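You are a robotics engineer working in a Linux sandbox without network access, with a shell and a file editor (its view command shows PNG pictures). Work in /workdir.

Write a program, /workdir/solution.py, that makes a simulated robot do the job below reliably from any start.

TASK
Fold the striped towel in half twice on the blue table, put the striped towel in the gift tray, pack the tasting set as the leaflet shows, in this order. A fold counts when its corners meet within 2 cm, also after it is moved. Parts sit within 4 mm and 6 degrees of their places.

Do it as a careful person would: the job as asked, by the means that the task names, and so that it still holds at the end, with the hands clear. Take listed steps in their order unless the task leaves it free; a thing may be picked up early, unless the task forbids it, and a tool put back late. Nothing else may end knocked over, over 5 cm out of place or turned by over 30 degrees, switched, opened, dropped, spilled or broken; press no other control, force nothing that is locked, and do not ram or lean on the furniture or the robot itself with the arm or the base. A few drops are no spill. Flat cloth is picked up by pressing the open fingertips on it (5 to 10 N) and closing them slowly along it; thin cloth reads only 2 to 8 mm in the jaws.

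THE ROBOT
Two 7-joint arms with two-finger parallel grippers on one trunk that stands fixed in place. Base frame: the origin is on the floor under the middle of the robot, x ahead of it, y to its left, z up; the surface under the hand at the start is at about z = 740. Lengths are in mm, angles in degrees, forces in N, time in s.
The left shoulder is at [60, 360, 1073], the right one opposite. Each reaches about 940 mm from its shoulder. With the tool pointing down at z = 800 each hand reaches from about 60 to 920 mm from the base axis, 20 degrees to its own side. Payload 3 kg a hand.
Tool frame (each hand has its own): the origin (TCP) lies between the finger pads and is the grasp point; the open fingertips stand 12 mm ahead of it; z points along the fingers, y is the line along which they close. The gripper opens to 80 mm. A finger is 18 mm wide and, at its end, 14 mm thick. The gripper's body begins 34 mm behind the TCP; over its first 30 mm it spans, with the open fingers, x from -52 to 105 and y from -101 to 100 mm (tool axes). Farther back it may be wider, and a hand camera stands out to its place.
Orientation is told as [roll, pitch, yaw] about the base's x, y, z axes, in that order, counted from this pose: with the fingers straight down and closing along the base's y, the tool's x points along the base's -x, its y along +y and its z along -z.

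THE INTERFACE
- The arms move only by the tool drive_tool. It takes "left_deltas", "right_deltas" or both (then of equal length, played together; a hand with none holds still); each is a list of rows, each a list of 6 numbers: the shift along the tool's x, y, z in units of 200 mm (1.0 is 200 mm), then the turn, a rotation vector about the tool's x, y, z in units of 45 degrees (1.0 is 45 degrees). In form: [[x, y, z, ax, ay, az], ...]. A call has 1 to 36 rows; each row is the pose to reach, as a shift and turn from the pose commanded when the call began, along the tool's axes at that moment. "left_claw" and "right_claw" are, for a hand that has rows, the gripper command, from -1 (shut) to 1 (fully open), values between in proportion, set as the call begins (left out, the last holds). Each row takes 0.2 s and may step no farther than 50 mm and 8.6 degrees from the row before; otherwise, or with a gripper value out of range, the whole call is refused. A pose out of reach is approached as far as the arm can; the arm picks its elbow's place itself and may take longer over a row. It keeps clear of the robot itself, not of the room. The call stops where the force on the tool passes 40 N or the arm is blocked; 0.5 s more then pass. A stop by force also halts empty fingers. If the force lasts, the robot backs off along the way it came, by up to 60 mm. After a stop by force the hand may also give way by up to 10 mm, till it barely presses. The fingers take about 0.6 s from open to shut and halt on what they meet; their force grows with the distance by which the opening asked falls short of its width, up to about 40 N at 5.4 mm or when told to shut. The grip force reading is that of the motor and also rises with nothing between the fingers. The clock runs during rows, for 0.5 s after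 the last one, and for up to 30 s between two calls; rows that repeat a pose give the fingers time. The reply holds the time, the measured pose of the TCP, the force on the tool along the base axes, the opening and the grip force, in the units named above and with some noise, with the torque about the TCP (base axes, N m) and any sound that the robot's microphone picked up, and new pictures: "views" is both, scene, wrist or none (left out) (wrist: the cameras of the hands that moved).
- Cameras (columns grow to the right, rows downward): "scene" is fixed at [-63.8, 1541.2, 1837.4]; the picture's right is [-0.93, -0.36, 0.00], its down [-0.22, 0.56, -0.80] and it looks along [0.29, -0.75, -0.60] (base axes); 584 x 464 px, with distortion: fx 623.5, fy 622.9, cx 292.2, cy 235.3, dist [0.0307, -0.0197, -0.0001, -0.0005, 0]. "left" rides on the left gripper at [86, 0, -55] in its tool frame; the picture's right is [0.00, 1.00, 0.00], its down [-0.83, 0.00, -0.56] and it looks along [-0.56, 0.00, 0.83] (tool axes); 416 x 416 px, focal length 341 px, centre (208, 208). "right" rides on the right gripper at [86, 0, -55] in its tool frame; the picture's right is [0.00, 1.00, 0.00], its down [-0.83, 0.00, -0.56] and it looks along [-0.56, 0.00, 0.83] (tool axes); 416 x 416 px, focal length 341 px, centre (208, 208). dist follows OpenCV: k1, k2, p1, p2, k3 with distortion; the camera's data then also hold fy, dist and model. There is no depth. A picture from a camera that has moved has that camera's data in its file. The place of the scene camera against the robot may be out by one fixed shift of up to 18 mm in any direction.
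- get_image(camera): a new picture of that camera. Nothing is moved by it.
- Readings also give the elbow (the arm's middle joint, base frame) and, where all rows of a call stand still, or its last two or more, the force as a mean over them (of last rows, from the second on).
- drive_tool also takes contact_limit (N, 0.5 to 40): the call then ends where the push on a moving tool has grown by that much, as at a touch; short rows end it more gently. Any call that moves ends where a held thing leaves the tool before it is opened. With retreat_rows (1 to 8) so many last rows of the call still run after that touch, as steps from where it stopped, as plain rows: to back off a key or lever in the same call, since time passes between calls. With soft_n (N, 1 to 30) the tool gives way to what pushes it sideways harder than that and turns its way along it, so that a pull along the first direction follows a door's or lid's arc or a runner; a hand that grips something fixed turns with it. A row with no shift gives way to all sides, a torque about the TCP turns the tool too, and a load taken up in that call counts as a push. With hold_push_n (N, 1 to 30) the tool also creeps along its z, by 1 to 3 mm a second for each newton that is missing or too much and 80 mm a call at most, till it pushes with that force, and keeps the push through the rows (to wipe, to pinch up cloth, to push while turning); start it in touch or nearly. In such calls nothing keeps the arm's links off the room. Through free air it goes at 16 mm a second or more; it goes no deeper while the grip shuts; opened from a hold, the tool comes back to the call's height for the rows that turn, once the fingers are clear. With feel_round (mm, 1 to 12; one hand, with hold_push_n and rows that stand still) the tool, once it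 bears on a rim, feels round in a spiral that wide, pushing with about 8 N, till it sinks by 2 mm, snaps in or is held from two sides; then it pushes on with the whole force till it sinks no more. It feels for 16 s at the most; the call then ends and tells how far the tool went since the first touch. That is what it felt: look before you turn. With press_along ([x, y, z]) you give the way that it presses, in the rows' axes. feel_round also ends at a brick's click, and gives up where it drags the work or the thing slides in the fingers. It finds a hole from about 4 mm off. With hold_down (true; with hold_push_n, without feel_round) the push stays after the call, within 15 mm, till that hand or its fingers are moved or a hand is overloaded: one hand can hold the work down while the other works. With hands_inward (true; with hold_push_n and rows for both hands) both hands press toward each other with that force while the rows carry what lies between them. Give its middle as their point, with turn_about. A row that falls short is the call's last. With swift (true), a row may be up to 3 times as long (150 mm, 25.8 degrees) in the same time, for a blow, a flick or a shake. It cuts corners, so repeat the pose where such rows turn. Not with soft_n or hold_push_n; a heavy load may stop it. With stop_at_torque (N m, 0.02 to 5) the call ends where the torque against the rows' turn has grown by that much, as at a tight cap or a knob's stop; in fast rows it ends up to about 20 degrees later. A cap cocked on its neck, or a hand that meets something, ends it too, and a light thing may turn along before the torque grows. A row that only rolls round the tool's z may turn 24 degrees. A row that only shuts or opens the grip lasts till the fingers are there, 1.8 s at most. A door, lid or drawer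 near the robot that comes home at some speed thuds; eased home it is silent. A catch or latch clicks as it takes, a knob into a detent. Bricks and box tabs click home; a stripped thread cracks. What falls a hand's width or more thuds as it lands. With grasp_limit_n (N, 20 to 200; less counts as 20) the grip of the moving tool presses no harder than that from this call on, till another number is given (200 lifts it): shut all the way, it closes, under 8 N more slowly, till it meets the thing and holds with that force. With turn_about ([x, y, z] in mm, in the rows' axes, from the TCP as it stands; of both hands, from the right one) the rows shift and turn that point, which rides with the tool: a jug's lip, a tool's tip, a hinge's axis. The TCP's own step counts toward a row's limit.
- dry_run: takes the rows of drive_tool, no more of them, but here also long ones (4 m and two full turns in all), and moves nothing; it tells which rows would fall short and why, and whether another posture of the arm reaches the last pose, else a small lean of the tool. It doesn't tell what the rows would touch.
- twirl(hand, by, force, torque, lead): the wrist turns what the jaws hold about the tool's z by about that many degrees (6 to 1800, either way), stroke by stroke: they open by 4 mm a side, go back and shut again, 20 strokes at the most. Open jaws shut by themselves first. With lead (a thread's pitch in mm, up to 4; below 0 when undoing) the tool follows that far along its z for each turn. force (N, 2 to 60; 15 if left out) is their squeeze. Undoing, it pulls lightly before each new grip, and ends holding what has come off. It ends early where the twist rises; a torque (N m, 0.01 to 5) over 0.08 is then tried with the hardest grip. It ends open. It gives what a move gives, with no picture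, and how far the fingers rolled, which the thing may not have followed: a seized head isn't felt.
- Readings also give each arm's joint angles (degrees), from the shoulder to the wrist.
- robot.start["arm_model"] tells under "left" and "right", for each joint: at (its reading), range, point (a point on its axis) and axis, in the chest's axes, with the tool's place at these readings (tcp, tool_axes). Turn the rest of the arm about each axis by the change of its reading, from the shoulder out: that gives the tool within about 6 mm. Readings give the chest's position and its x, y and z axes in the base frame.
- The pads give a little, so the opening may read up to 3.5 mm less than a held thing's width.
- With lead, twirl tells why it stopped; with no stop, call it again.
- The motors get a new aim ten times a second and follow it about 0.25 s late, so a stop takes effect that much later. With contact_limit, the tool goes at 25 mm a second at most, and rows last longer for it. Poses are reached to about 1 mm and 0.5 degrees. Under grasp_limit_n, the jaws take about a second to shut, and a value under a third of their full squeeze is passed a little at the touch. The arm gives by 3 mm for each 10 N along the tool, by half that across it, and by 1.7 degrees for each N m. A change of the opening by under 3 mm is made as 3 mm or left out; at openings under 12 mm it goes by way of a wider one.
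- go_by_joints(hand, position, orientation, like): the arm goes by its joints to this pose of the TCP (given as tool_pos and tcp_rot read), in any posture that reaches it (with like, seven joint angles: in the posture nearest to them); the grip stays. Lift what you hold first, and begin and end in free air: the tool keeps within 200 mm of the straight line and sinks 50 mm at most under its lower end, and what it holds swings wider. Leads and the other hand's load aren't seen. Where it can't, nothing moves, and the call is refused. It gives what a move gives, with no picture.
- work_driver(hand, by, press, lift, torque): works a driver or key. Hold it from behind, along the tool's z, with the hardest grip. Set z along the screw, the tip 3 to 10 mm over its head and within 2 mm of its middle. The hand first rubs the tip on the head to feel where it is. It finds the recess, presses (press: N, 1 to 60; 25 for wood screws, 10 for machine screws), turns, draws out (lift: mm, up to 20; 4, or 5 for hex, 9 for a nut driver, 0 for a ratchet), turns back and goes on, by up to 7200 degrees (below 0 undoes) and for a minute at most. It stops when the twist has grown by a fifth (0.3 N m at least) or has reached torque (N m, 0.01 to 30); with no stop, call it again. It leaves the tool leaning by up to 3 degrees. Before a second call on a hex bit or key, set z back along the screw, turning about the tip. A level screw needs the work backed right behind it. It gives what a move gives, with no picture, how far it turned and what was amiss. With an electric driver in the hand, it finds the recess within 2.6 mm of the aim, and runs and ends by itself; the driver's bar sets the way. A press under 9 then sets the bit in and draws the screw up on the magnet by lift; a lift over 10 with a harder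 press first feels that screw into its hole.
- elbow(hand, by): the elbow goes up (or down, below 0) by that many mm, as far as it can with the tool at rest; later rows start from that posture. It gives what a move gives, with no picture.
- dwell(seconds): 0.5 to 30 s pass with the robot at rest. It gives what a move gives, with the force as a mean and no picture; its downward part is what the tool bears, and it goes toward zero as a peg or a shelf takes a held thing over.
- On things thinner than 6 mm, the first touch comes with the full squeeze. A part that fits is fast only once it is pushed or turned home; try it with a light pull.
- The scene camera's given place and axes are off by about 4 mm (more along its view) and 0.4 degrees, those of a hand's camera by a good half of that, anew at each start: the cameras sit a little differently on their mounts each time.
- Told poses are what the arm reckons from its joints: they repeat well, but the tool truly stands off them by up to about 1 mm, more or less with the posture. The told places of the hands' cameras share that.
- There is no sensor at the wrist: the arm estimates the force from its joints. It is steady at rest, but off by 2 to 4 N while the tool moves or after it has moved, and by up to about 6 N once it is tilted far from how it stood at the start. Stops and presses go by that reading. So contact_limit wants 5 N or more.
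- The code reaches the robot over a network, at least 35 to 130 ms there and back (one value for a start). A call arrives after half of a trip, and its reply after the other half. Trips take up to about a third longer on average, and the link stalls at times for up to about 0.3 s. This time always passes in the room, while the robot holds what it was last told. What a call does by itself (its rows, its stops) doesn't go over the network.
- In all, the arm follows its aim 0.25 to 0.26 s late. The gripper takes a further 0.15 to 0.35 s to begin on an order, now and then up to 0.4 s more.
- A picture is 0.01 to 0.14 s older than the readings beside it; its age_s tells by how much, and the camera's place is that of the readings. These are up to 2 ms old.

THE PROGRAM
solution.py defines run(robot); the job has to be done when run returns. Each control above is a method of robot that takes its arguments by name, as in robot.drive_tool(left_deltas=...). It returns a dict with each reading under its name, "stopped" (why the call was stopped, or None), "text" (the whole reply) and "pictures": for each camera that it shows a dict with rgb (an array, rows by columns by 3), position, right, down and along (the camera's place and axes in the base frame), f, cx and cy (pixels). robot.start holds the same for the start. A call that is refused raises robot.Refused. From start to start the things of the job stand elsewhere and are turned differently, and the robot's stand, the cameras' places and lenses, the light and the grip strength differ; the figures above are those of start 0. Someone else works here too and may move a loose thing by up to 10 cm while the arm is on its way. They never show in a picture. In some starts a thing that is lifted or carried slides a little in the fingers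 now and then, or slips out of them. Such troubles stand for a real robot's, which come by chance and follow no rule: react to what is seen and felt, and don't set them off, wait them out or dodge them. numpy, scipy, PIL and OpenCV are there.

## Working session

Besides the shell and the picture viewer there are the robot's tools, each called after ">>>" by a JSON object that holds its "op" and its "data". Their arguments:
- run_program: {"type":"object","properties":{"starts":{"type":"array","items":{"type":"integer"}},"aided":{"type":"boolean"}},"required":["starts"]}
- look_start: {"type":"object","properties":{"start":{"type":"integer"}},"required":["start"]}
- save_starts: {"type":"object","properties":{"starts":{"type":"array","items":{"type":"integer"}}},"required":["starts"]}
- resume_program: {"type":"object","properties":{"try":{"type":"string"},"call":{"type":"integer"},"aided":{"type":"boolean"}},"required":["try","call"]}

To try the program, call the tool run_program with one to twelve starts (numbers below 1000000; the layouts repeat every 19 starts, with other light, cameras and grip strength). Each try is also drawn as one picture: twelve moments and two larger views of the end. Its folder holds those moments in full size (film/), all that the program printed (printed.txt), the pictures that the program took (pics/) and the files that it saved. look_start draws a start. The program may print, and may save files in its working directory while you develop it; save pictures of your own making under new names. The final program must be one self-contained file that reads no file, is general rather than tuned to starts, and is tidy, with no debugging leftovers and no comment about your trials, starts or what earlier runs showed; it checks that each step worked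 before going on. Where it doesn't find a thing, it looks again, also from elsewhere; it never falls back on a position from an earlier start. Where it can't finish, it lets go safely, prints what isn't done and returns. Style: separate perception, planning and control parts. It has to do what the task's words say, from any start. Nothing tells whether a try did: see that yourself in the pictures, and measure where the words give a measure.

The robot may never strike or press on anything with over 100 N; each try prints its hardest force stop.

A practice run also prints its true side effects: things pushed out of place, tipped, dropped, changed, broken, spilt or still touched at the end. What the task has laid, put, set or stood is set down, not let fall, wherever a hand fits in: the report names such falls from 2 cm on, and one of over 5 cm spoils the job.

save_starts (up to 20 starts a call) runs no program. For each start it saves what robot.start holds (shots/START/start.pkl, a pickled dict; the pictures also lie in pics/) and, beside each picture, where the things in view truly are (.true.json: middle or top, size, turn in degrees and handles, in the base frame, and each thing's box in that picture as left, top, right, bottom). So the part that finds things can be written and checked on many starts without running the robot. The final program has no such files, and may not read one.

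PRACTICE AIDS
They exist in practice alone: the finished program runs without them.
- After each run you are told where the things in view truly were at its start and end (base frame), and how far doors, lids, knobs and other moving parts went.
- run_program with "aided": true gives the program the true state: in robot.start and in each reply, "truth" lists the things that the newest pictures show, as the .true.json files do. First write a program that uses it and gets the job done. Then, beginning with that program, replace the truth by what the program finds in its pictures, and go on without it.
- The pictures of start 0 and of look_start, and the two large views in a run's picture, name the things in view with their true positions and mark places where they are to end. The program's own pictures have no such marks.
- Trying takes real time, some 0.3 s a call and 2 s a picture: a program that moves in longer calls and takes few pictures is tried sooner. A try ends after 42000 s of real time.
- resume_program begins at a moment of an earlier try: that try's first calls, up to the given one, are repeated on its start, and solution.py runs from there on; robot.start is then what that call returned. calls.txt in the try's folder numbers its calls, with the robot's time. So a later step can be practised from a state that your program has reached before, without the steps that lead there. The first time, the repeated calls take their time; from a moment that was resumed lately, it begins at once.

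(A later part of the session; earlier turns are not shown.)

```bash
cd /workdir && ls && ls src dev && wc -l src/* && cat src/a_head.py src/b_view.py src/c_fit.py
```

```text
__pycache__
dev
pics
runs
shots
solution.py
src
start0
tmp
dev:
base0.py
base1.py
build.sh
c1.py
c2.py
c3.py
c4.py
c5.py
c6.py
c7.py
col.py
e1.py
e10.py
e11.py
e12.py
e13.py
e14.py
e15.py
e16.py
e2.py
e3.py
e4.py
e5.py
e6.py
e7.py
e8.py
e9.py
ed.py
keys.py
keys_gen.py
lib.py
logs.sh
map.py
mont.py
p1.py
rect.py
shots.py
sum20.py
t1.py
t10.py
t11.py
t12.py
t13.py
t14.py
t15.py
t16.py
t2.py
t3.py
t4.py
t5.py
t6.py
t7.py
t8.py
t9.py
util.py
wrap.py
x_hand.py
x_survey.py

src:
a_head.py
b_view.py
c_fit.py
d_table.py
e_tray.py
f_parts.py
g_scene.py
h_plan.py
i_rig.py
j_job.py
   63 src/a_head.py
   64 src/b_view.py
  117 src/c_fit.py
  104 src/d_table.py
   70 src/e_tray.py
  205 src/f_parts.py
   73 src/g_scene.py
  338 src/h_plan.py
  106 src/i_rig.py
  345 src/j_job.py
 1485 total
"""Fold the striped towel twice, lay it in the gift tray and pack the tasting set.

Lengths are in mm and angles in degrees, in the robot's base frame. A pose is a pair
(position, rotation matrix). The file has four parts: perception, planning, control, the job.
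"""
from collections import namedtuple

import cv2
import numpy as np
from scipy.optimize import minimize
from scipy.spatial.transform import Rotation

X, Y, Z = np.eye(3)
HANDS = ("left", "right")
OTHER, SIDE = {"left": "right", "right": "left"}, {"left": 1, "right": -1}
SHOULDER = {"left": np.array([60.0, 360.0]), "right": np.array([60.0, -360.0])}
TABLE = 740.0
CAMERA_AT, CAMERA_ALONG = np.array([86.0, 0.0, -55.0]), np.array([-0.5615, 0.0, 0.8275])


class Trouble(Exception):
    """A step that could not be done."""


def norm(v):
    return np.linalg.norm(v, axis=-1)


def unit(v):
    return v / norm(v)[..., None]


def heading(angle):
    """Level unit vectors at the given angles from the x axis."""
    a = np.radians(angle)
    return np.stack([np.cos(a), np.sin(a), np.zeros_like(a)], -1)


def bearing(v):
    return float(np.degrees(np.arctan2(v[1], v[0])))


def wrap(angle, middle=0.0, period=360.0):
    return (angle - middle + period / 2) % period - period / 2 + middle


def above(point, height):
    """The point at a height over the table."""
    return np.array([point[0], point[1], TABLE + height])


def apart(a, b):
    """Level distance."""
    return norm(np.asarray(a)[..., :2] - np.asarray(b)[..., :2])


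def turn(axis, angle):
    return Rotation.from_rotvec(np.radians(angle) * np.asarray(axis)).as_matrix()


def attitude(yaw, pitch=0.0, roll=0.0):
    return Rotation.from_euler("xyz", [roll, pitch, yaw], degrees=True).as_matrix() @ np.diag([-1.0, 1.0, -1.0])


# ======================================================================================
# Perception
# ======================================================================================

TABLE_COLOUR = np.array([0.20, 0.28, 0.39], np.float32)


class View:
    """A hand camera's picture, colour-balanced, with the camera's corrected place."""

    def __init__(self, picture, tool, gap, mount=np.zeros(3), balance=1.0):
        self.tool, self.gap, self.skips_fingers = tool, gap, True
        self.origin = picture["position"] + tool[1] @ mount
        self.axes = np.column_stack([picture["right"], picture["down"], picture["along"]])
        self.focal, self.centre = picture["f"], np.array([picture["cx"], picture["cy"]]) - 0.5
        self.image = cv2.GaussianBlur(np.float32(picture["rgb"]), (0, 0), 0.8) * np.float32(balance)

    def project(self, points):
        local = (points - self.origin) @ self.axes
        return local[..., :2] / np.maximum(local[..., 2:], 1e-3) * self.focal + self.centre

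    def shows(self, pixels):
        """Whether pixels lie in the picture and off the fingers."""
        u, v = pixels[..., 0], pixels[..., 1]
        rows, columns = self.image.shape[:2]
        fingers = (v > 0.715 * rows) & (np.abs(u - self.centre[0]) > 1.55 * self.gap - 10)
        return (u > 1) & (v > 1) & (u < columns - 2) & (v < rows - 2) & ~(fingers & self.skips_fingers)

    def colour(self, pixels):
        """The colours at pixels; NaN where they are not seen."""
        flat = np.float32(np.clip(pixels, -9, 9999)).reshape(-1, 2)
        grid = np.resize(flat, (len(flat) // 1024 + 1, 1024, 2))
        colours = cv2.remap(self.image, grid, None, cv2.INTER_LINEAR).reshape(-1, 3)[:len(flat)]
        return np.where(self.shows(pixels)[..., None], colours.reshape(*pixels.shape[:-1], 3), np.nan)

    def sample(self, points):
        return self.colour(self.project(points))


def tone(colours):
    """Colours as log brightness, redness and blueness."""
    total = colours.sum(-1) + 0.06
    red, green, blue = np.moveaxis(colours, -1, 0)
    return np.stack([np.log(total / 3), (red - green) / total, (blue - green) / total], -1)


def table_balance(view):
    """The gains that give the table, the commonest bluish colour in the view, its usual colour."""
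    colours = view.sample(plane_grid((350, 900), (-650, 650), 6, 0)).reshape(-1, 3)
    colours = colours[colours.min(-1) > 12]
    logs = np.log(colours)
    tints = logs[:, ::2] - logs[:, 1:2]
    blueness = tints[:, 1] - tints[:, 0]
    chosen = blueness > np.percentile(blueness, 70)
    for _ in range(10):
        chosen = norm(tints - np.median(tints[chosen], 0)) < 0.12
    return TABLE_COLOUR / np.median(colours[chosen], 0)


def plane_grid(xs, ys, step, height):
    x, y = np.meshgrid(np.arange(*xs, step), np.arange(*ys, step), indexing="ij")
    return np.stack([x, y, np.full(x.shape, TABLE + height)], -1)



# ---------------------------------------------------------------- fitting outlines to edges

Fit = namedtuple("Fit", "values support")


def contrast(profiles):
    """Strength of any change of colour along profiles."""
    return norm(np.diff(np.sqrt(profiles), axis=1))


def brightening(profiles):
    return np.diff(np.sqrt(profiles.sum(-1)), axis=1)


def find_edges(view, points, tangents, reach, strength):
    """The strongest edge across an outline near each of its points: pixels, normals, which were found and seen.

    An outline runs anticlockwise as the camera sees it; profiles run from its inside outward.
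    """
    pixels = view.project(points)
    normals = unit(view.project(points + tangents) - pixels)[:, ::-1] * [-1, 1]
    steps = np.arange(-reach - 1, reach + 1.1, 0.5)
    profiles = view.colour(pixels[:, None] + steps[:, None] * normals[:, None])
    seen = ~np.isnan(profiles).any((1, 2))
    middles = steps[:-1] + 0.25
    slopes = cv2.GaussianBlur(np.nan_to_num(strength(profiles)), (5, 1), 1.0)
    peak = np.argmax(slopes * np.exp(-0.5 * (middles / reach) ** 2), 1).clip(1, len(middles) - 2)
    before, at, after = (slopes[np.arange(len(peak)), peak + k] for k in (-1, 0, 1))
    offsets = middles[peak] + (0.25 * (after - before) / np.maximum(2 * at - before - after, 1e-9)).clip(-0.5, 0.5)
    return pixels + offsets[:, None] * normals, normals, seen & (at > 0.007) & (np.abs(offsets) < reach), seen


def fit_outline(views, outline, guess, spread, reaches, strength=contrast):
    """Fits the values that place a thing to the edges in the views, searching ever nearer to its outline.

    outline(values, view) gives its points, their tangents and which of them that view should show.
    """
    values = np.array(guess, float)

    def misses(trial):
        return np.concatenate([((view.project(outline(trial, view)[0][used]) - pixels) * normals).sum(1)
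                               for view, used, pixels, normals in matches])

    for reach in reaches:
        matches, sought = [], 0
        for view in views:
            points, tangents, shown = outline(values, view)
            pixels, normals, found, seen = find_edges(view, points, tangents, reach, strength)
            used = found & shown
            matches.append((view, used, pixels[used], normals[used]))
            sought += (seen & shown).sum()
        errors = misses(values)
        slopes = np.column_stack([misses(values + 0.01 * step) - errors for step in np.diag(spread)]) / 0.01
        change = np.zeros(len(values))
        for soft in np.geomspace(reach, max(reach / 5, 0.7), 6):
            weighted = slopes.T / (1 + ((errors + slopes @ change) / soft) ** 2) ** 2 / 4
            change = -np.linalg.solve(weighted @ slopes + np.eye(len(values)), weighted @ errors + (values - guess) / spread)
        values = values + change * spread
    return Fit(values, (np.abs(misses(values)) < 1.3).sum() / max(sought, 0.3 * shown.sum(), 1))


def ring(radius, height, step=5.0):
    angles = np.arange(0, 360, step)
    return heading(angles) * radius + Z * height, heading(angles + 90)


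def line(start, end, count):
    return np.linspace(start, end, count), np.tile(unit(np.subtract(end, start)), (count, 1))


def joined(curves):
    return tuple(np.concatenate(column) for column in zip(*curves))


# ---------------------------------------------------------------- the camera's place on the hand

PAD_EDGES = np.array([[(8.8, 8.0, 9.7), (8.8, 2.0, 9.7)],
                      [(8.8, 9.3, -5.0), (8.8, 9.3, 8.0)],
                      [(-5.0, 7.9, -5.7), (7.0, 7.9, -5.7)]])


def pad_outline(mount, view):
    """The edges of the two dark finger pads as a camera that is off by the mount would see them."""
    edges = PAD_EDGES + Y * view.gap / 2
    points, tangents = joined(line(*ends, 12) for ends in np.concatenate([edges, edges[:, ::-1] * [1, -1, 1]]))
    position, rotation = view.tool
    return position + (points - mount[..., None, :]) @ rotation.T, tangents @ rotation.T, np.full(len(points), True)


def find_mount(view):
    """How far the camera sits from its told place, along the tool's axes, from where it sees the pads."""
    view.skips_fingers = False
    points, tangents, _ = pad_outline(np.zeros(3), view)
    normals = unit(view.project(points + tangents) - view.project(points))[:, ::-1] * [-1, 1]
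    across, along = np.arange(-7, 7.1, 0.5), np.arange(-11, 11.1, 1.0)
    shifts = np.stack(np.meshgrid(across, across, along), -1).reshape(-1, 3) @ view.axes.T @ view.tool[1]
    pixels = view.project(pad_outline(shifts, view)[0])
    outside, inside = (np.log(view.colour(pixels + side * normals).sum(-1) + 0.05) for side in (2, -2))
    best = shifts[np.argmax(np.nan_to_num(outside - inside).clip(-0.2, 0.5).mean(1))]
    return fit_outline([view], pad_outline, best, [3.0] * 3, (4, 2), brightening)


class Camera:
    """A hand's camera, which learns its colour cast and its place on the mount from its own pictures."""

    def __init__(self):
        self.balance, self.mounts = None, []

    def view(self, picture, tool, gap):
        if self.balance is None:
            self.balance = table_balance(View(picture, tool, gap))
        if 58 < gap < 72 and len(self.mounts) < 9:
            fit = find_mount(View(picture, tool, gap, balance=self.balance))
            self.mounts += [fit.values] * int(fit.support > 0.7)
        return View(picture, tool, gap, np.median(self.mounts or [np.zeros(3)], 0), self.balance)
```

```bash
cd /workdir && cat src/d_table.py src/e_tray.py src/f_parts.py
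```

```text
# ---------------------------------------------------------------- the table and the towel

Table = namedtuple("Table", "edge right left")
CELL, MAP_CORNER = 3.0, np.array([150.0, -840.0])
MAP = plane_grid((MAP_CORNER[0], 1150), (MAP_CORNER[1], 840), CELL, 0)
TOWEL_DEPTH, TOWEL_WIDTH = 297.0, 395.0


def overhead(views, height=0.0):
    """The tones of a level plane, seen from above, in each view."""
    return np.stack([tone(view.sample(MAP + Z * height)) for view in views])


def blueness(tones):
    return tones[..., 2] - tones[..., 1]


def usually(test, tones):
    """Where a test holds in at least half of the views that see the place."""
    return 2 * test.sum(0) >= np.maximum(np.isfinite(tones[..., 0]).sum(0), 1)


def morph(mask, operation, size):
    width = 2 * int(size / CELL / 2) + 1
    kernel = cv2.getStructuringElement(cv2.MORPH_ELLIPSE, (width, width))
    return cv2.morphologyEx(np.uint8(mask), operation, kernel) > 0


def patches(mask):
    count, labels = cv2.connectedComponents(np.uint8(mask))
    return [labels == label for label in range(1, count)]


def rectangle(mask):
    """The corners of the smallest rectangle round a patch: near left, near right, far right, far left."""
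    corners = cv2.boxPoints(cv2.minAreaRect(np.float32(MAP[mask][:, :2]))).astype(float)
    return np.array(sorted(corners, key=lambda corner: wrap(bearing(corner - corners.mean(0)), 270)))


def sides(corners):
    """Mean depth and width of a quadrangle."""
    lengths = norm(corners - np.roll(corners, -1, 0))
    return lengths[1::2].mean(), lengths[::2].mean()


def onto_table(profiles):
    """Strength of the change to the table's blue along profiles."""
    return np.diff((profiles[..., 2] - profiles[..., 0]).clip(-0.03, 0.25), axis=1)


def bare_table(views):
    """Where some view sees the table's own top."""
    return morph((blueness(overhead(views)) > 0.135).any(0), cv2.MORPH_CLOSE, 15)


def find_table(views):
    top = max(patches(morph(bare_table(views), cv2.MORPH_OPEN, 15)), key=np.sum, default=None)
    if top is None or top.sum() * CELL ** 2 < 1e5:
        return None
    first = np.argmax(top.sum(1) * CELL > 300)
    ys = MAP[0, top[first + 4:first + 100].sum(0) * CELL > 45, 1]
    return measure_edge(views, Table(MAP[first, 0, 0], ys.min(), ys.max()))


def measure_edge(views, table):
    """The table with its near edge measured anew."""
    def outline(values, _):
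        return *line(above((values[0], table.right), 0), above((values[0], table.left), 0), 120), np.full(120, True)

    return table._replace(edge=fit_outline(views, outline, [table.edge], [5.0], (6, 3), onto_table).values[0])


def on_table(table, points, margin=0.0):
    x, y = points[..., 0], points[..., 1]
    return (x > table.edge + margin) & (y > table.right + margin) & (y < table.left - margin)


def cloth_patch(views, table, height):
    """The striped white patch on the table."""
    tones = overhead(views, height)
    white = usually((tones[..., 0] > -1.15) & (np.abs(blueness(tones) + 0.02) < 0.085), tones) & on_table(table, MAP)
    red = usually((tones[..., 1] > 0.09) & (tones[..., 2] > -0.07), tones) & on_table(table, MAP)
    stripes = red & morph(white, cv2.MORPH_CLOSE, 20)
    sheets = patches(morph(morph(white | stripes, cv2.MORPH_CLOSE, 9), cv2.MORPH_OPEN, 66))
    sheet = max(sheets, key=lambda patch: (patch & stripes).sum(), default=None)
    if sheet is None or (sheet & stripes).sum() * CELL ** 2 < 400:
        return None
    return morph(sheet, cv2.MORPH_DILATE, 15) & (white | red)


def find_cloth(views, table, height):
    """The corners of the towel, open or folded, as far as it lies on the table."""
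    def outline(values, _):
        corners = [above(corner, height) for corner in values.reshape(4, 2)]
        points, tangents = joined(line(0.95 * a + 0.05 * b, 0.05 * a + 0.95 * b, 30)
                                  for a, b in zip(corners, corners[1:] + corners[:1]))
        return points, tangents, np.full(len(points), True)

    patch = cloth_patch(views, table, height)
    if patch is None:
        return None
    return fit_outline(views, outline, rectangle(patch).ravel(), [10.0] * 8, (12, 6, 3), onto_table).values.reshape(4, 2)


# ---------------------------------------------------------------- the tray

HOLE_RADIUS, HOLE_PITCH, INSERT_TOP, TRAY_FLOOR = 26.1, 65.6, 20.2, 5.0


class Tray(namedtuple("Tray", "middle row")):
    """The gift tray, by its middle hole and the direction of the row of holes.

    Seen from above with the holes at the top, the row runs from left to right.
    """

    def hole(self, index):
        return self.middle + heading(self.row)[:2] * index * HOLE_PITCH

    def compartment(self):
        """The middle of the part that takes the towel."""
        return self.middle + heading(self.row - 90)[:2] * 160

    def beyond(self, points, middle, halves):
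        local = (points[..., :2] - middle) @ turn(Z, self.row)[:2, :2]
        return (np.abs(local) - halves).max(-1)

    def outside(self, points):
        """How far points lie outside the tray."""
        return self.beyond(points, self.middle + heading(self.row - 90)[:2] * 126, (104, 165))

    def covers(self, points, margin):
        return self.outside(points) < margin

    def contains(self, points, margin):
        """Whether points lie in the compartment."""
        return self.beyond(points, self.compartment(), (99, 126)) < margin


def gilding(profiles):
    """Strength of the rise of the insert's gold along profiles."""
    return np.diff(profiles @ np.array([0.6, 0.4, -0.7]), axis=1)


def hole_outline(values, view):
    """The rim of a hole at x and y, but for where a thin strip of its wall blurs it."""
    points, tangents = ring(HOLE_RADIUS, INSERT_TOP)
    points = points + above(values, 0)
    rays = points - view.origin
    wall = (unit(rays) * np.cross(tangents, Z)).sum(1) * (INSERT_TOP - TRAY_FLOOR)
    return points, tangents, (wall < 0.3) | (wall > 0.011 * norm(rays))


def insert_outline(values, view):
    """The three holes, from the middle one's x and y and the direction of their row."""
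    return joined(hole_outline(Tray(values[:2], values[2]).hole(index), view) for index in (-1, 0, 1))


def find_tray(views):
    tones = overhead(views, INSERT_TOP)
    gold = usually((tones[..., 2] < -0.09) & (tones[..., 1] < -0.62 * tones[..., 2]), tones)
    found = []
    for patch in patches(morph(gold, cv2.MORPH_CLOSE, 60)):
        corners = rectangle(patch)
        depth, width = sides(corners)
        if 170 < max(depth, width) < 230 and 50 < min(depth, width) < 100:
            row = bearing(corners[0] - corners[1 if width > depth else 3])
            found.append(fit_outline(views, insert_outline, [*corners.mean(0), row], [10, 10, 5], (8, 4, 2), gilding))
    best = max(found, key=lambda fit: fit.support, default=None)
    if best is None or best.support < 0.5:
        return None
    trays = [Tray(best.values[:2], best.values[2] + about) for about in (0, 180)]
    return min(trays, key=lambda tray: np.nanmean(blueness(tones)[:, tray.covers(MAP, -20)] > 0.135))


# ---------------------------------------------------------------- the parts of the tasting set

# A part is a stack of round sections. Each end of one shows discs, as (radius, paint), one over the other.
# Rims are its sharp circles seen from above: (radius, height, 1 or -1 if it gets brighter or darker outward, else 0).
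# Skirts are the lower edges seen from the side: (radius, height). The jaws take it at grip, where it is width wide.
Section = namedtuple("Section", "radius low high wall top bottom")
Kind = namedtuple("Kind", "sections rims skirts grip width")
Part = namedtuple("Part", "name foot axes score")
PART_RADIUS = 27.0


def caddy(paint):
    body = Section(25.0, 0, 64, paint + " wall", [(24.4, "tin")], [(25.0, paint)])
    return Kind([body], [(24.4, 64.3, 0)], [(25.0, 2.2)], 50, 50.0)


def caddy_lid(paint):
    body = Section(27.0, 0, 18, paint + " wall", [(26.0, paint), (20.1, "gold"), (18.2, paint)], [(27.0, paint)])
    return Kind([body], [(18.25, 18.3, 1), (20.1, 18.3, -1), (25.4, 18.0, 0)], [(27.1, 1.1)], 15, 54.0)


KINDS = {
    "green caddy": caddy("green"),
    "red caddy": caddy("red"),
    "cup": Kind([Section(25.5, 0, 50, "china wall", [(25.5, "china"), (22.3, "grey")], [(25.5, "china")])],
                [(22.25, 49.8, 1), (25.5, 49.9, 0)], [(24.9, 3.7)], 41, 51.0),
    "green lid": caddy_lid("green"),
    "red lid": caddy_lid("red"),
    "infuser": Kind([Section(20.5, 0, 34, "steel wall", [], [(20.5, "steel")]),
                     Section(27.0, 34, 40, "steel wall", [(27.0, "steel"), (17.5, "grey")], [(27.0, "steel")])],
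                    [(17.3, 38.9, 1), (27.05, 39.9, 0)], [(27.05, 33.9), (20.5, 2.7)], 43, 54.0),
    "cup lid": Kind([Section(16.0, 0, 7, "china wall", [], [(16.0, "china")]),
                     Section(27.0, 7, 11, "china", [(27.0, "china")], [(27.0, "china")]),
                     Section(8.2, 11, 25, "china", [(8.2, "china")], [])],
                    [(26.9, 10.8, 0), (8.1, 24.3, 0)], [(26.7, 7.2)], 24, 16.5),
}

# A paint's tint lies near a stretch of (redness, blueness), since walls mirror the table; then its brightness.
PAINTS = {
    "table": ((-0.070, 0.100), (-0.095, 0.135), 0.020, (-2.1, -0.8)),
    "green": ((-0.330, -0.190), (-0.130, -0.070), 0.040, (-2.2, -0.7)),
    "green wall": ((-0.330, -0.170), (-0.150, 0.060), 0.035, (-2.4, -1.1)),
    "red": ((0.560, 0.000), (0.120, 0.000), 0.050, (-2.2, -0.5)),
    "red wall": ((0.560, 0.000), (0.020, 0.110), 0.040, (-2.4, -1.1)),
    "gold": ((-0.150, -0.150), (0.250, -0.110), 0.045, (-1.25, -0.4)),
    "tin": ((-0.040, 0.020), (-0.015, 0.020), 0.020, (-2.7, -1.4)),
    "grey": ((-0.025, 0.005), (-0.020, -0.005), 0.016, (-1.9, -0.9)),
    "china": ((-0.085, -0.005), (-0.070, 0.025), 0.016, (-1.15, -0.4)),
    "china wall": ((-0.085, 0.000), (-0.105, 0.100), 0.016, (-1.7, -0.6)),
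    "steel": ((-0.030, 0.020), (-0.020, 0.005), 0.015, (-0.7, 0.0)),
    "steel wall": ((-0.025, 0.010), (-0.070, 0.090), 0.015, (-1.7, 0.0)),
    "towel": ((-0.013, -0.011), (-0.003, -0.020), 0.011, (-1.3, -0.3)),
}


def tallness(name):
    return KINDS[name].sections[-1].high


def centre(part):
    return part.foot + part.axes[:, 2] * tallness(part.name) / 2


def top(part):
    """The z of a part's highest point."""
    upward = abs(part.axes[2, 2])
    return centre(part)[2] + upward * tallness(part.name) / 2 + np.sqrt(max(1 - upward ** 2, 0)) * PART_RADIUS


def paint_likeness(view):
    """How much each pixel looks like table or towel, then how much more like each other paint than like table."""
    rows, columns = np.indices(view.image.shape[:2])
    tones = tone(view.colour(np.stack([columns, rows], -1)))
    maps = []
    for start, end, width, (dark, bright) in PAINTS.values():
        stretch, tint = np.float32(np.subtract(end, start)), tones[..., 1:] - np.float32(start)
        off = norm(tint - (tint @ stretch / (stretch @ stretch)).clip(0, 1)[..., None] * stretch) / width
        maps.append(np.exp(-0.5 * (off ** 2 + ((tones[..., 0] - tones[..., 0].clip(dark, bright)) / 0.2) ** 2)))
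    return np.stack([np.maximum(maps[0], 0.8 * maps[-1])] + [likeness - 0.5 * maps[0] for likeness in maps[1:-1]])


def drawing(view, part, step):
    """Pixels, some mm apart, that a part and a band of table round it would cover, and their paints."""
    zoom = (centre(part) - view.origin) @ view.axes[:, 2] / view.focal / step
    size = int(130 / step)
    corner = view.project(centre(part)) - size / 2 / zoom

    def circle(radius, height):
        pixels = view.project(part.foot + ring(radius, height, 20)[0] @ part.axes.T)
        return np.int32((pixels - corner) * zoom * 16)

    canvas = np.zeros((size, size), np.uint8)
    number = list(PAINTS).index
    eye = (view.origin - part.foot) @ part.axes[:, 2]
    for section in sorted(KINDS[part.name].sections, key=lambda each: -abs((each.low + each.high) / 2 - eye)):
        hull = cv2.convexHull(np.vstack([circle(section.radius, section.low), circle(section.radius, section.high)]))
        cv2.fillConvexPoly(canvas, hull, number(section.wall), shift=4)
        if not section.low < eye < section.high:
            height, discs = (section.high, section.top) if eye > section.low else (section.low, section.bottom)
            for radius, paint in discs:
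                cv2.fillConvexPoly(canvas, circle(radius, height), number(paint), shift=4)
    rows, columns = np.nonzero(cv2.distanceTransform(np.uint8(canvas == 0), cv2.DIST_L2, 3) * step < 7.5)
    return corner + np.column_stack([columns, rows]) / zoom, canvas[rows, columns]


def best_match(views, likenesses, part, reach, step):
    """The part moved to where, within reach, the views look most like it."""
    steps = np.arange(-reach, reach + 0.1, step)
    shifts = np.stack(np.meshgrid(steps, steps, [0.0]), -1).reshape(-1, 3)
    total, seen = np.zeros(len(shifts)), np.zeros(len(shifts))
    for view, likeness in zip(views, likenesses):
        moved = view.project(centre(part) + shifts)
        if (centre(part) - view.origin) @ view.axes[:, 2] < 90 or not view.shows(moved).any():
            continue
        pixels, paints = drawing(view, part, min(step, 3.5))
        u, v = np.int32(pixels + (moved - view.project(centre(part)))[:, None] + 0.5).clip(0, likeness.shape[1] - 1).T
        values, used = likeness[paints[:, None], v, u], np.unique(paints)
        band = paints == 0
        values[band] -= 0.5 * likeness[used[1:, None, None], v[band], u[band]].max(0, initial=0)
        members = np.float32(paints == used[:, None])
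        areas, shown = members.sum(1, keepdims=True), members @ np.isfinite(values)
        weights = shown / np.sqrt(areas) / np.sqrt(areas).sum()
        total += (weights * np.sqrt((members @ np.nan_to_num(values) / np.maximum(shown, 1)).clip(0))).sum(0)
        seen += weights.sum(0)
    scores = (total / np.maximum(seen, 0.85)) ** 2
    return part._replace(foot=part.foot + shifts[np.argmax(scores)], score=scores.max())


def upright(name, place, height=0.0):
    return Part(name, above(place, height), np.eye(3), 0.0)


def recognise(views, guesses, reach):
    """The guesses that the views bear out, best first: each part once, and no two in one place."""
    likenesses = [paint_likeness(view) for view in views]
    rough = sorted((best_match(views, likenesses, guess, reach, 5.0) for guess in guesses), key=lambda part: -part.score)
    fine = [best_match(views, likenesses, part, 4.5, 1.5) for part in rough[:60] if part.score > 0.3]
    parts = {}
    for part in sorted(fine, key=lambda part: -part.score):
        taken = any(apart(centre(part), centre(other)) < 38 for other in parts.values())
        if part.score > 0.45 and part.name not in parts and not taken:
            parts[part.name] = part
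    return parts


def likely_places(views, table):
    """Places, 50 mm apart, near which something small stands out from the table."""
    standing_out = (usually(blueness(tones) < 0.15, tones) for tones in (overhead(views, h) for h in (15, 50)))
    things = np.any([morph(mask, cv2.MORPH_OPEN, 15) & ~morph(mask, cv2.MORPH_OPEN, 110) for mask in standing_out], 0)
    return np.unique(np.round(MAP[things & on_table(table, MAP)][:, :2] / 50), axis=0) * 50


def part_outline(name, foot, axes, view, whole):
    """A part's rims, and with whole also its skirts: points, tangents, which show, which get brighter."""
    def curve(points, tangents, shown=True, change=0):
        return points, tangents * (change or 1), np.full(len(points), shown), np.full(len(points), change != 0)

    kind, eye = KINDS[name], (view.origin - foot) @ axes
    curves = [curve(*ring(radius, height), change=change) for radius, height, change in kind.rims]
    for radius, height in kind.skirts if whole else ():
        points, tangents = ring(radius, height)
        curves.append(curve(points, tangents, points[:, :2] @ eye[:2] > 1.5 * radius ** 2))
    points, tangents, shown, brighter = joined(curves)
    rays = eye - points
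    for section in kind.sections:
        for height in (section.low, section.high):
            crossing = points + rays * (height - points[:, 2:]) / rays[:, 2:]
            shown &= (points[:, 2] > section.low - 1) | (norm(crossing[:, :2]) > section.radius + 0.5)
    return foot + points @ axes.T, tangents @ axes.T, shown, brighter


def fit_part(views, name, place, guess, spread, reaches, whole=False):
    """Fits the values from which place gives a part's foot and axes."""
    brighter = part_outline(name, *place(guess), views[0], whole)[3]
    fit = fit_outline(views, lambda values, view: part_outline(name, *place(values), view, whole)[:3], guess, spread,
                      reaches, lambda profiles: np.where(brighter[:, None], brightening(profiles), contrast(profiles)))
    return Part(name, *place(fit.values), fit.support)


def measure_standing(view, part):
    """The exact place of an upright part; its score is the share of its rims that were found."""
    def place(values):
        return np.r_[values, part.foot[2]], np.eye(3)

    return fit_part([view], part.name, place, part.foot[:2], [5.0, 5.0], (8, 4, 3))


def measure_held(view, part):
    """The exact place of a part in the jaws, which may have slid and turned between the pads."""
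    position, rotation = view.tool

    def place(values):
        swing = turn(rotation[:, 1], values[3])
        return position + rotation @ values[:3] + swing @ (part.foot - position), swing @ part.axes

    def fit(guess):
        return fit_part([view], part.name, place, np.array(guess, float), [4, 1, 4, 5], (14, 8, 4, 3), True)

    best = fit((0, 0, 0, 0))
    if best.score < 0.55:
        others = [fit((x, 0, z, swing)) for x in (-5, 0, 5) for z in (-4, 0, 4, 8) for swing in (-14, 0, 14)]
        best = max(others + [best], key=lambda each: each.score)
    return best
```

```bash
cd /workdir && cat src/g_scene.py src/h_plan.py
```

```text
# ---------------------------------------------------------------- the scene as a whole

# In packing order, as the leaflet shows: the hole, the part it sits on, its foot's height as it enters and when home.
Seat = namedtuple("Seat", "hole base entry home")
SEATS = {
    "green caddy": Seat(-1, None, INSERT_TOP, TRAY_FLOOR),
    "red caddy": Seat(1, None, INSERT_TOP, TRAY_FLOOR),
    "cup": Seat(0, None, INSERT_TOP, TRAY_FLOOR),
    "green lid": Seat(-1, "green caddy", 69.0, 54.0),
    "red lid": Seat(1, "red caddy", 69.0, 54.0),
    "infuser": Seat(0, "cup", 55.0, 21.0),
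    "cup lid": Seat(0, "infuser", 61.0, 54.0),
}


class Scene:
    """What is known of the table and of the things on it."""

    def __init__(self, views, table, tray, towel):
        self.table, self.tray, self.towel = table, tray, towel
        self.loose, self.packed = {}, {}
        known = bare_table(views) | tray.covers(MAP, 15) | self.on_towel(MAP, 15) | ~on_table(table, MAP)
        clutter = morph(morph(~known, cv2.MORPH_OPEN, 80), cv2.MORPH_DILATE, 36) & ~known
        outside, inside = (cv2.distanceTransform(np.uint8(mask), cv2.DIST_L2, 5) for mask in (~clutter, clutter))
        self.clutter = CELL * (outside - inside)

    def from_clutter(self, points):
        """The distance from the big things that are no part of the job."""
        cells = np.int32((points[..., :2] - MAP_CORNER) / CELL).clip(0, np.subtract(MAP.shape[:2], 1))
        return self.clutter[cells[..., 0], cells[..., 1]]

    def on_towel(self, points, margin):
        low, high = self.towel.min(0) - margin, self.towel.max(0) + margin
        return ((points[..., :2] > low) & (points[..., :2] < high)).all(-1)

    def parts(self, but_at=None):
        """All parts, or all but those at a place."""
        parts = [*self.loose.values(), *self.packed.values()]
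        return [part for part in parts if but_at is None or apart(centre(part), but_at) > 20]

    def update(self, found):
        """Takes in newly found loose parts and forgets any that were thought to stand in their places."""
        kept = {name: part for name, part in self.loose.items()
                if all(apart(centre(part), centre(new)) > 38 for new in found.values())}
        self.loose = {**kept, **found}

    def move_tray(self, shift):
        self.tray = self.tray._replace(middle=self.tray.middle + shift)
        self.packed = {name: part._replace(foot=part.foot + (*shift, 0)) for name, part in self.packed.items()}

    def find_parts(self, views):
        """The loose parts that the views show."""
        places = [place for place in likely_places(views, self.table)
                  if self.from_clutter(place) > 0 and not self.tray.covers(place, 10)]
        guesses = [upright(name, place) for name in KINDS if name not in self.packed for place in places]
        return {name: part for name, part in recognise(views, guesses, 25).items() if self.from_clutter(part.foot) > 15}


def measure_seat(view, scene, name):
    """The exact place of the hole or of the part that a part goes into, and the share of its rims found."""
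    seat = SEATS[name]
    if seat.base:
        base = measure_standing(view, scene.packed[seat.base])
        return Fit(base.foot[:2], base.score)
    return fit_outline([view], hole_outline, scene.tray.hole(seat.hole), [5.0, 5.0], (12, 6, 3), gilding)


def share_in_tray(views, table, tray):
    """How much of the towel's top lies within the tray's compartment."""
    patch = cloth_patch(views, table, 15)
    return 0.0 if patch is None else tray.contains(MAP[patch], 8).mean()


# ======================================================================================
# Planning
# ======================================================================================

# ---------------------------------------------------------------- poses, reach and room

CLUTTER_HEIGHT, TRAY_HEIGHT = 280.0, 24.0
FEASIBLE = 40.0  # the highest cost of a pose that can still be taken


def shifted(pose, shift):
    return pose[0] + shift, pose[1]


def backed(pose, distance):
    """The pose drawn back along the fingers."""
    return shifted(pose, -distance * pose[1][:, 2])


def look_pose(target, distance, yaw, pitch):
    """The pose from which the hand's camera has a point in the middle of its picture."""
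    rotation = attitude(yaw, pitch)
    return target - rotation @ (CAMERA_AT + distance * CAMERA_ALONG), rotation


def wrist_angles(hand, pose):
    """The tool's twist from the line to its shoulder, its pitch and its roll."""
    roll, pitch, yaw = Rotation.from_matrix(pose[1] @ attitude(0)).as_euler("xyz", degrees=True)
    return np.array([wrap(yaw - bearing(pose[0][:2] - SHOULDER[hand]), 45), pitch, roll])


def strain(hand, pose):
    """How far a pose lies outside the arm's easy reach."""
    wrist = backed(pose, 212)[0]
    radius = apart(wrist, SHOULDER[hand])
    stretch = max(325 - radius, np.hypot(radius - 88, wrist[2] - 1073) - 690, 0)
    return stretch + 2 * max(abs(wrist_angles(hand, pose)[0] - 45) - 150, 0)


def overreach(hand, places):
    """How far places lie too deep in the other arm's half."""
    return np.maximum(-SIDE[hand] * places[..., 1] - 150, 0)


def lattice(xs, ys, z):
    return np.stack(np.meshgrid(xs, ys, [z]), -1).reshape(-1, 3)


def hand_points(opening):
    """Points on the underside of the hand's body, camera and fingers, in the tool's axes."""
    across = opening / 2 + np.array([0, 14, 26])
    return np.concatenate([lattice([-26, 0, 26], np.linspace(-101, 101, 9), -36),
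                           lattice([-52], [-16, 16], -33), lattice([65, 85, 105], [-14, 14], -42),
                           lattice([-11, 11], [-across[2], across[2]], -15),
                           lattice([-9, 9], np.r_[-across[:2], across[:2]], 12)])


def placed(points, pose):
    return pose[0] + points @ pose[1].T


def obstacles(scene, points, but_at=None):
    """For the tray and each part: the level distances of points from it, and the z of its top."""
    parts = [(apart(points, centre(part)) - PART_RADIUS, top(part)) for part in scene.parts(but_at)]
    return [(scene.tray.outside(points), TABLE + TRAY_HEIGHT), *parts]


def clutter_gap(scene, points):
    return np.maximum(scene.from_clutter(points), points[..., 2] - TABLE - CLUTTER_HEIGHT).min(-1)


def cost(scene, hand, poses, opening, but_at=None):
    """How near the worst of some poses comes to other things and to the end of the arm's reach."""
    def of(pose):
        points = placed(hand_points(opening), pose)
        gaps = [np.maximum(distances, points[:, 2] - height).min() for distances, height in obstacles(scene, points, but_at)]
        shares = [strain(hand, pose) / 20, 1 - clutter_gap(scene, points) / 20, *(1 - np.array(gaps) / 11)]
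        return FEASIBLE * (np.clip(shares, 0, None) ** 2).sum()

    return max(map(of, poses))


def route(scene, hand, start, goal, points, lowest):
    """Poses that carry the points from start to goal, round the shoulder and the clutter and low over the rest."""
    first, last = wrist_angles(hand, start), wrist_angles(hand, goal)
    inmost = min(350, apart(start[0], SHOULDER[hand]), apart(goal[0], SHOULDER[hand]))

    def level(bulge, early, late):
        pieces = max((apart(start[0], goal[0]) + bulge) / 35, np.abs(last - first).max() / 6.5 / (late - early))
        for t in np.linspace(0, 1, int(pieces) + 2):
            position = (1 - t) * start[0] + t * goal[0] - X * bulge * np.sin(np.pi * t)
            outward = position[:2] - SHOULDER[hand]
            position[:2] = SHOULDER[hand] + outward * max(1, inmost / norm(outward))
            twist, pitch, roll = first + (last - first) * np.clip((t - early) / (late - early), 0, 1)
            yield position, attitude(bearing(outward) + twist, pitch, roll)

    def effort(poses):
        gaps = clutter_gap(scene, np.array([placed(points, pose) for pose in poses]))
        return len(poses) + ((30 - gaps).clip(0) ** 2).sum() / 15

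    def rise(pose):
        under = placed(points, pose)
        floor = np.max([np.where(distances < 15, height, TABLE) for distances, height in obstacles(scene, under)], 0)
        return max((floor + 14 - under[:, 2]).max(), TABLE + lowest - pose[0][2])

    poses = min((list(level(bulge, *spell)) for bulge in (0, 70, 140) for spell in ((0, 1), (0, 0.5), (0.5, 1))), key=effort)
    needed = np.array([pose[0][2] + rise(pose) for pose in poses])
    needed[[0, -1]] = np.maximum(needed[[0, -1]], (start[0][2], goal[0][2]))
    slope = max(22, abs(goal[0][2] - start[0][2]) / len(poses))
    steps = np.abs(np.subtract.outer(np.arange(len(poses)), np.arange(len(poses))))
    heights = (needed - slope * (steps - 1).clip(0)).max(1)
    return [(np.r_[position[:2], height], rotation) for (position, rotation), height in zip(poses, heights)] + [goal]


def rest_pose(hand, aside, height=260.0):
    """A relaxed pose, some way out to the hand's own side."""
    place = np.array([400.0, SIDE[hand] * max(aside, 400.0)])
    return above(place, height), attitude(bearing(place - SHOULDER[hand]))


def survey_poses(table, towel_y):
    """Pairs of poses from which the table is seen from different sides."""
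    return [{hand: look_pose(above((table.edge + ahead, towel_y + SIDE[hand] * aside), 0), 560, SIDE[hand] * yaw, 8)
             for hand in HANDS} for ahead, aside, yaw in ((390, 400, 45), (260, 300, -45))]


def close_poses(place):
    """A pair of poses from which the towel is seen from both sides."""
    return {hand: look_pose(above(place + (30, SIDE[hand] * 120), 0), 420, -SIDE[hand] * 20, 12) for hand in HANDS}


def watch_pose(scene, hand, target, distance, twist):
    """The easiest pose, near a given twist, from which a point is seen."""
    outward = bearing(target[:2] - SHOULDER[hand])
    poses = [look_pose(target, distance, outward + twist + more, pitch) for pitch in (12, 22, 0, 34, -12, 46) for more in (0, 40, 90)]
    return min(poses, key=lambda pose: cost(scene, hand, [pose], 64))


# ---------------------------------------------------------------- handling the parts

Option = namedtuple("Option", "cost hand yaw pitch")
TWISTS, LEANS = range(-100, 200, 10), (0, -12, 12, -24, 24, 35)
HOVER = 80.0  # the tool's height over a part from which that is measured


def opening_for(name):
    return max(KINDS[name].width + 14, 40)


def grip_pose(name, foot, option):
    """The pose in which the jaws hold an upright part."""
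    return foot + Z * (KINDS[name].grip + 9 * abs(np.sin(np.radians(option.pitch)))), attitude(option.yaw, option.pitch)


def hover_pose(name, foot, option, height=HOVER):
    return backed(grip_pose(name, foot, option), tallness(name) - KINDS[name].grip + height)


def aim_pose(name, place, option):
    """The pose from which both a part in the jaws and its seat are in view."""
    pose = grip_pose(name, above(place, SEATS[name].entry + 62), option)
    return shifted(pose, -36 * pose[1][:, 0])


def table_option(scene, hand, name, foot, pitches=LEANS):
    """The best way to take a part off the table or to set it down there."""
    def rated(twist, pitch):
        option = Option(0, hand, bearing(foot[:2] - SHOULDER[hand]) + twist, pitch)
        crowding = cost(scene, hand, [grip_pose(name, foot, option), hover_pose(name, foot, option)], opening_for(name), foot)
        return option._replace(cost=crowding + 0.4 * abs(pitch) + 0.02 * abs(twist - 20) + overreach(hand, foot))

    return min(rated(twist, pitch) for twist in TWISTS for pitch in pitches)


def seat_option(scene, hand, name):
    """The best way to put a part in its seat."""
    def rated(twist, pitch):
        option = Option(0, hand, bearing(place - SHOULDER[hand]) + twist, pitch)
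        home = grip_pose(name, above(place, seat.home), option)
        crowding = cost(scene, hand, [home, shifted(home, Z * 70), aim_pose(name, place, option)], opening_for(name) - 4, place)
        return option._replace(cost=crowding + abs(pitch) + 0.05 * abs(wrap(option.yaw - scene.tray.row, 0, 180)) + 0.02 * abs(twist - 20))

    seat = SEATS[name]
    place = scene.tray.hole(seat.hole)
    return min(rated(twist, pitch) for twist in TWISTS for pitch in LEANS[:3])


def free_spot(scene, name, near, hands, least_y=-np.inf):
    """A place for a part, as near to another as may be, that some hands reach; and what it lacks."""
    table, places = scene.table, MAP[::6, ::6].reshape(-1, 3)
    x, y = places[:, 0], places[:, 1]
    lacks = [table.edge + 70 - x, table.right + 60 - y, y - table.left + 60, least_y - y,
             140 - scene.from_clutter(places), 110 - scene.tray.outside(places)]
    lacks += [np.abs(apart(places, SHOULDER[hand]) - 540) - 180 for hand in hands]
    lacks += [overreach(hand, places - SIDE[hand] * Y * 30) for hand in hands]
    lacks += [110 - apart(places, centre(part)) for part in scene.parts() if part.name != name]
    lack = np.clip(lacks, 0, None).sum(0)
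    best = np.argmin(apart(places, near) + 20 * lack)
    return places[best], lack[best]


def in_tool(part, pose):
    return part._replace(foot=(part.foot - pose[0]) @ pose[1], axes=pose[1].T @ part.axes)


def in_base(part, pose):
    return part._replace(foot=placed(part.foot, pose), axes=pose[1] @ part.axes)


def setting_pose(held, pose, foot):
    """The pose, turned as little as may be from another, that stands the part in the jaws upright on a point."""
    tilt = np.cross(pose[1] @ held.axes[:, 2], Z)
    rotation = Rotation.from_rotvec(tilt / np.sinc(np.arcsin(norm(tilt)) / np.pi)).as_matrix() @ pose[1]
    return foot - rotation @ held.foot, rotation


# ---------------------------------------------------------------- folding the towel

STRIP_WIDTH, PACKAGE_DEPTH = TOWEL_WIDTH / 2, TOWEL_DEPTH / 2
PINCH_INSET, STRIP_SETBACK, OVERHANG = 8.0, 35.0, 18.0
PAGE_YAW = {"left": -90.0, "right": 90.0}


def strip_middle(towel):
    """The y at which the towel is folded: near where it lies, and where both hands get at the table's edge."""
    return float(np.clip(towel[:, 1].mean() - 10, -25, 30))


def folding_limit(scene):
    """The x and y up to which folding needs the table clear."""
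    far, left = scene.towel.max(0)
    return np.array([max(scene.table.edge + 440, far + 100), max(strip_middle(scene.towel) + 215, left + 35)])


def first_fold(scene):
    """Both hands pinch the middle line, lift the towel till its halves hang together, and lay it down sideways.

    Gives for each hand the pinch, the path that hangs the towel and the path that lays it.
    """
    near, far = scene.towel[:2].mean(0), scene.towel[2:].mean(0)
    yaw = bearing(far - near)
    inward, left = heading(yaw) * PINCH_INSET, heading(yaw + 90) * 1.5
    pinches = {"right": above(near, 0) + inward + left, "left": above(far, 0) - inward + left}
    landing = above((scene.table.edge + STRIP_SETBACK + PINCH_INSET, strip_middle(scene.towel) - STRIP_WIDTH / 2), 0)
    ends = {"right": landing, "left": landing + X * apart(*pinches.values())}

    def awkwardness(lean):
        poses = [(pinches["left"] + Z * 12, attitude(yaw, lean)), (ends["left"] + Z * 19, attitude(0, lean))]
        return max(strain("left", pose) ** 2 / 10 - min(clutter_gap(scene, placed(hand_points(42), pose)), 0) for pose in poses) - lean

    lean = min(range(0, -24, -4), key=awkwardness)
    leans = {"left": lean, "right": lean if strain("right", (landing, attitude(0, lean))) == 0 else 0}
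    plan, width = {}, STRIP_WIDTH
    for hand in HANDS:
        pinch = (pinches[hand], attitude(yaw, leans[hand]))
        path = [(ends[hand] + (0, back, height), attitude(0, leans[hand])) for back, height in
                ((width + 67, width + 25), (width + 52, width + 8), (width - 30, width - 14), (52, 72), (18, 35), (0, 19))]
        plan[hand] = pinch, [shifted(pinch, Z * 72), shifted(pinch, Z * (width + 27)), path[0]], path[1:]
    return plan


def page_pose(hand, x, y, height, lean):
    """A pose with the jaws closing along x, their tips leaning forward."""
    return above((x, y), height), turn(Y, -lean) @ attitude(PAGE_YAW[hand])


def fingertip_pose(hand, x, y, height, lean, opening):
    """The page pose that brings the lower fingertip to a place."""
    position, rotation = page_pose(hand, x, y, height, lean)
    return position + turn(Y, -lean) @ (opening / 2, 0, 12), rotation


def second_fold(table, strip):
    """Both hands scoop up the end that overhangs the table's edge and turn it over like a page.

    Gives for each hand the fingertip's path, the poses in which the jaws close to each opening, and the page's path.
    """
    edge, far = table.edge, strip[2:, 0].mean()
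    crease, drift = far - PACKAGE_DEPTH, strip[3, 1] - strip[0, 1] + 5
    plan = {}
    for hand, y in (("left", strip[0, 1] - 22), ("right", strip[0, 1] - 171)):
        scoop = [fingertip_pose(hand, edge + x, y, height, lean, 80) for x, height, lean in
                 ((-26, 100, 18), (-26, 25, 18), (-20, -18, 18), (-8, -18, 18), (0, 0, 26), (6, 14, 32))]
        closing = {opening: fingertip_pose(hand, edge + x, y, height, 32, opening) for opening, x, height in
                   ((50, 10, 22), (24, 13, 28), (0, 15, 32))}
        page = [page_pose(hand, x, y + share * drift, height, lean) for x, share, height, lean in
                ((edge + 40, 0.3, 80, 20), (crease - 30, 0.6, 135, 8), (crease + 20, 1, 150, 0),
                 (crease + 72, 1, 120, -13), (far - 36, 1, 70, -22), (far - 10, 1, 28, -22))]
        plan[hand] = scoop, closing, page
    return plan


def page_retreat(hand, pose):
    """The path on which the opened jaws leave the laid page."""
    x, y, height = pose[0] - Z * TABLE
    return [page_pose(hand, x + ahead, y, height + up, lean) for ahead, up, lean in ((22, 4, -22), (24, 40, -11), (-40, 150, 0))]


def trail(start, facing, controls):
    """A pinch pulled along a cubic curve: its places, the way the towel then points, and how slantwise it is pulled."""
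    t = np.linspace(0, 1, 41)[:, None]
    places = (1 - t) ** 3 * start + 3 * t * (1 - t) * ((1 - t) * controls[0] + t * controls[1]) + t ** 3 * controls[2]
    facings, slants = [facing], []
    for step in np.diff(places, axis=0):
        slants.append(np.radians(wrap(bearing(step) - facings[-1])))
        facings.append(facings[-1] + np.degrees(slants[-1] - 2 * np.arctan(np.tan(slants[-1] / 2) * np.exp(-norm(step) / 130))))
    return places[1:], np.array(facings[1:]), np.array(slants)


def drag_to_tray(scene, package):
    """The right hand pinches the closed corner and draws the folded towel, which trails it, into the compartment.

    Gives the pinch and the path.
    """
    start, facing, edge = package[1] + (22, 16), -127.0, scene.table.edge
    final = wrap(scene.tray.row + facing, -90, 180)
    ends = [scene.tray.compartment() + reach * heading(final)[:2] for reach in (95, 88, 81)]
    end = min(ends, key=lambda place: cost(scene, "right", [(above(place, 60), attitude(final + 180, 12))], 36) // 10)

    def badness(values):
        places, facings, slants = trail(start, facing, [values[:2], values[2:], end])
        lengths, radii = apart(places, np.vstack([start, places[:-1]])), apart(places, SHOULDER["right"])
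        x, middle = places[:, 0], places[:, 0] - 100 * heading(facings)[:, 0]
        excess = [315 - radii, radii - 780, edge + 40 - x, edge + 100 - middle,
                  x - max(end[0], edge + 340), middle - max(end[0] + 100, edge + 310)]
        return (facings[-1] - final) ** 2 + lengths @ (0.02 + 0.1 * slants ** 4) + (np.clip(excess, 0, None) ** 2).mean(1).sum()

    guesses = [np.r_[start + 100 * heading(outset)[:2], end - 150 * heading(final)[:2]] for outset in (facing, -60)]
    fits = [minimize(badness, guess, method="Nelder-Mead", options={"maxfev": 400, "xatol": 2, "fatol": 0.2}) for guess in guesses]
    values = min(fits, key=lambda fit: fit.fun).x
    places, facings, _ = trail(start, facing, [values[:2], values[2:], end])
    gone = np.cumsum(apart(places, np.vstack([start, places[:-1]])))
    left = gone[-1] - gone
    heights, leans = np.minimum(np.minimum(25 + 0.8 * gone, 70), 40 + 0.5 * left), 12 * (1 - left / 150).clip(0)
    path = [(above(place, height), attitude(angle + 180, lean)) for place, height, angle, lean in zip(places, heights, facings, leans)]
    return (above(start, 3), attitude(facing + 180)), path[1::2] + [shifted(path[-1], -Z * 16)]
```

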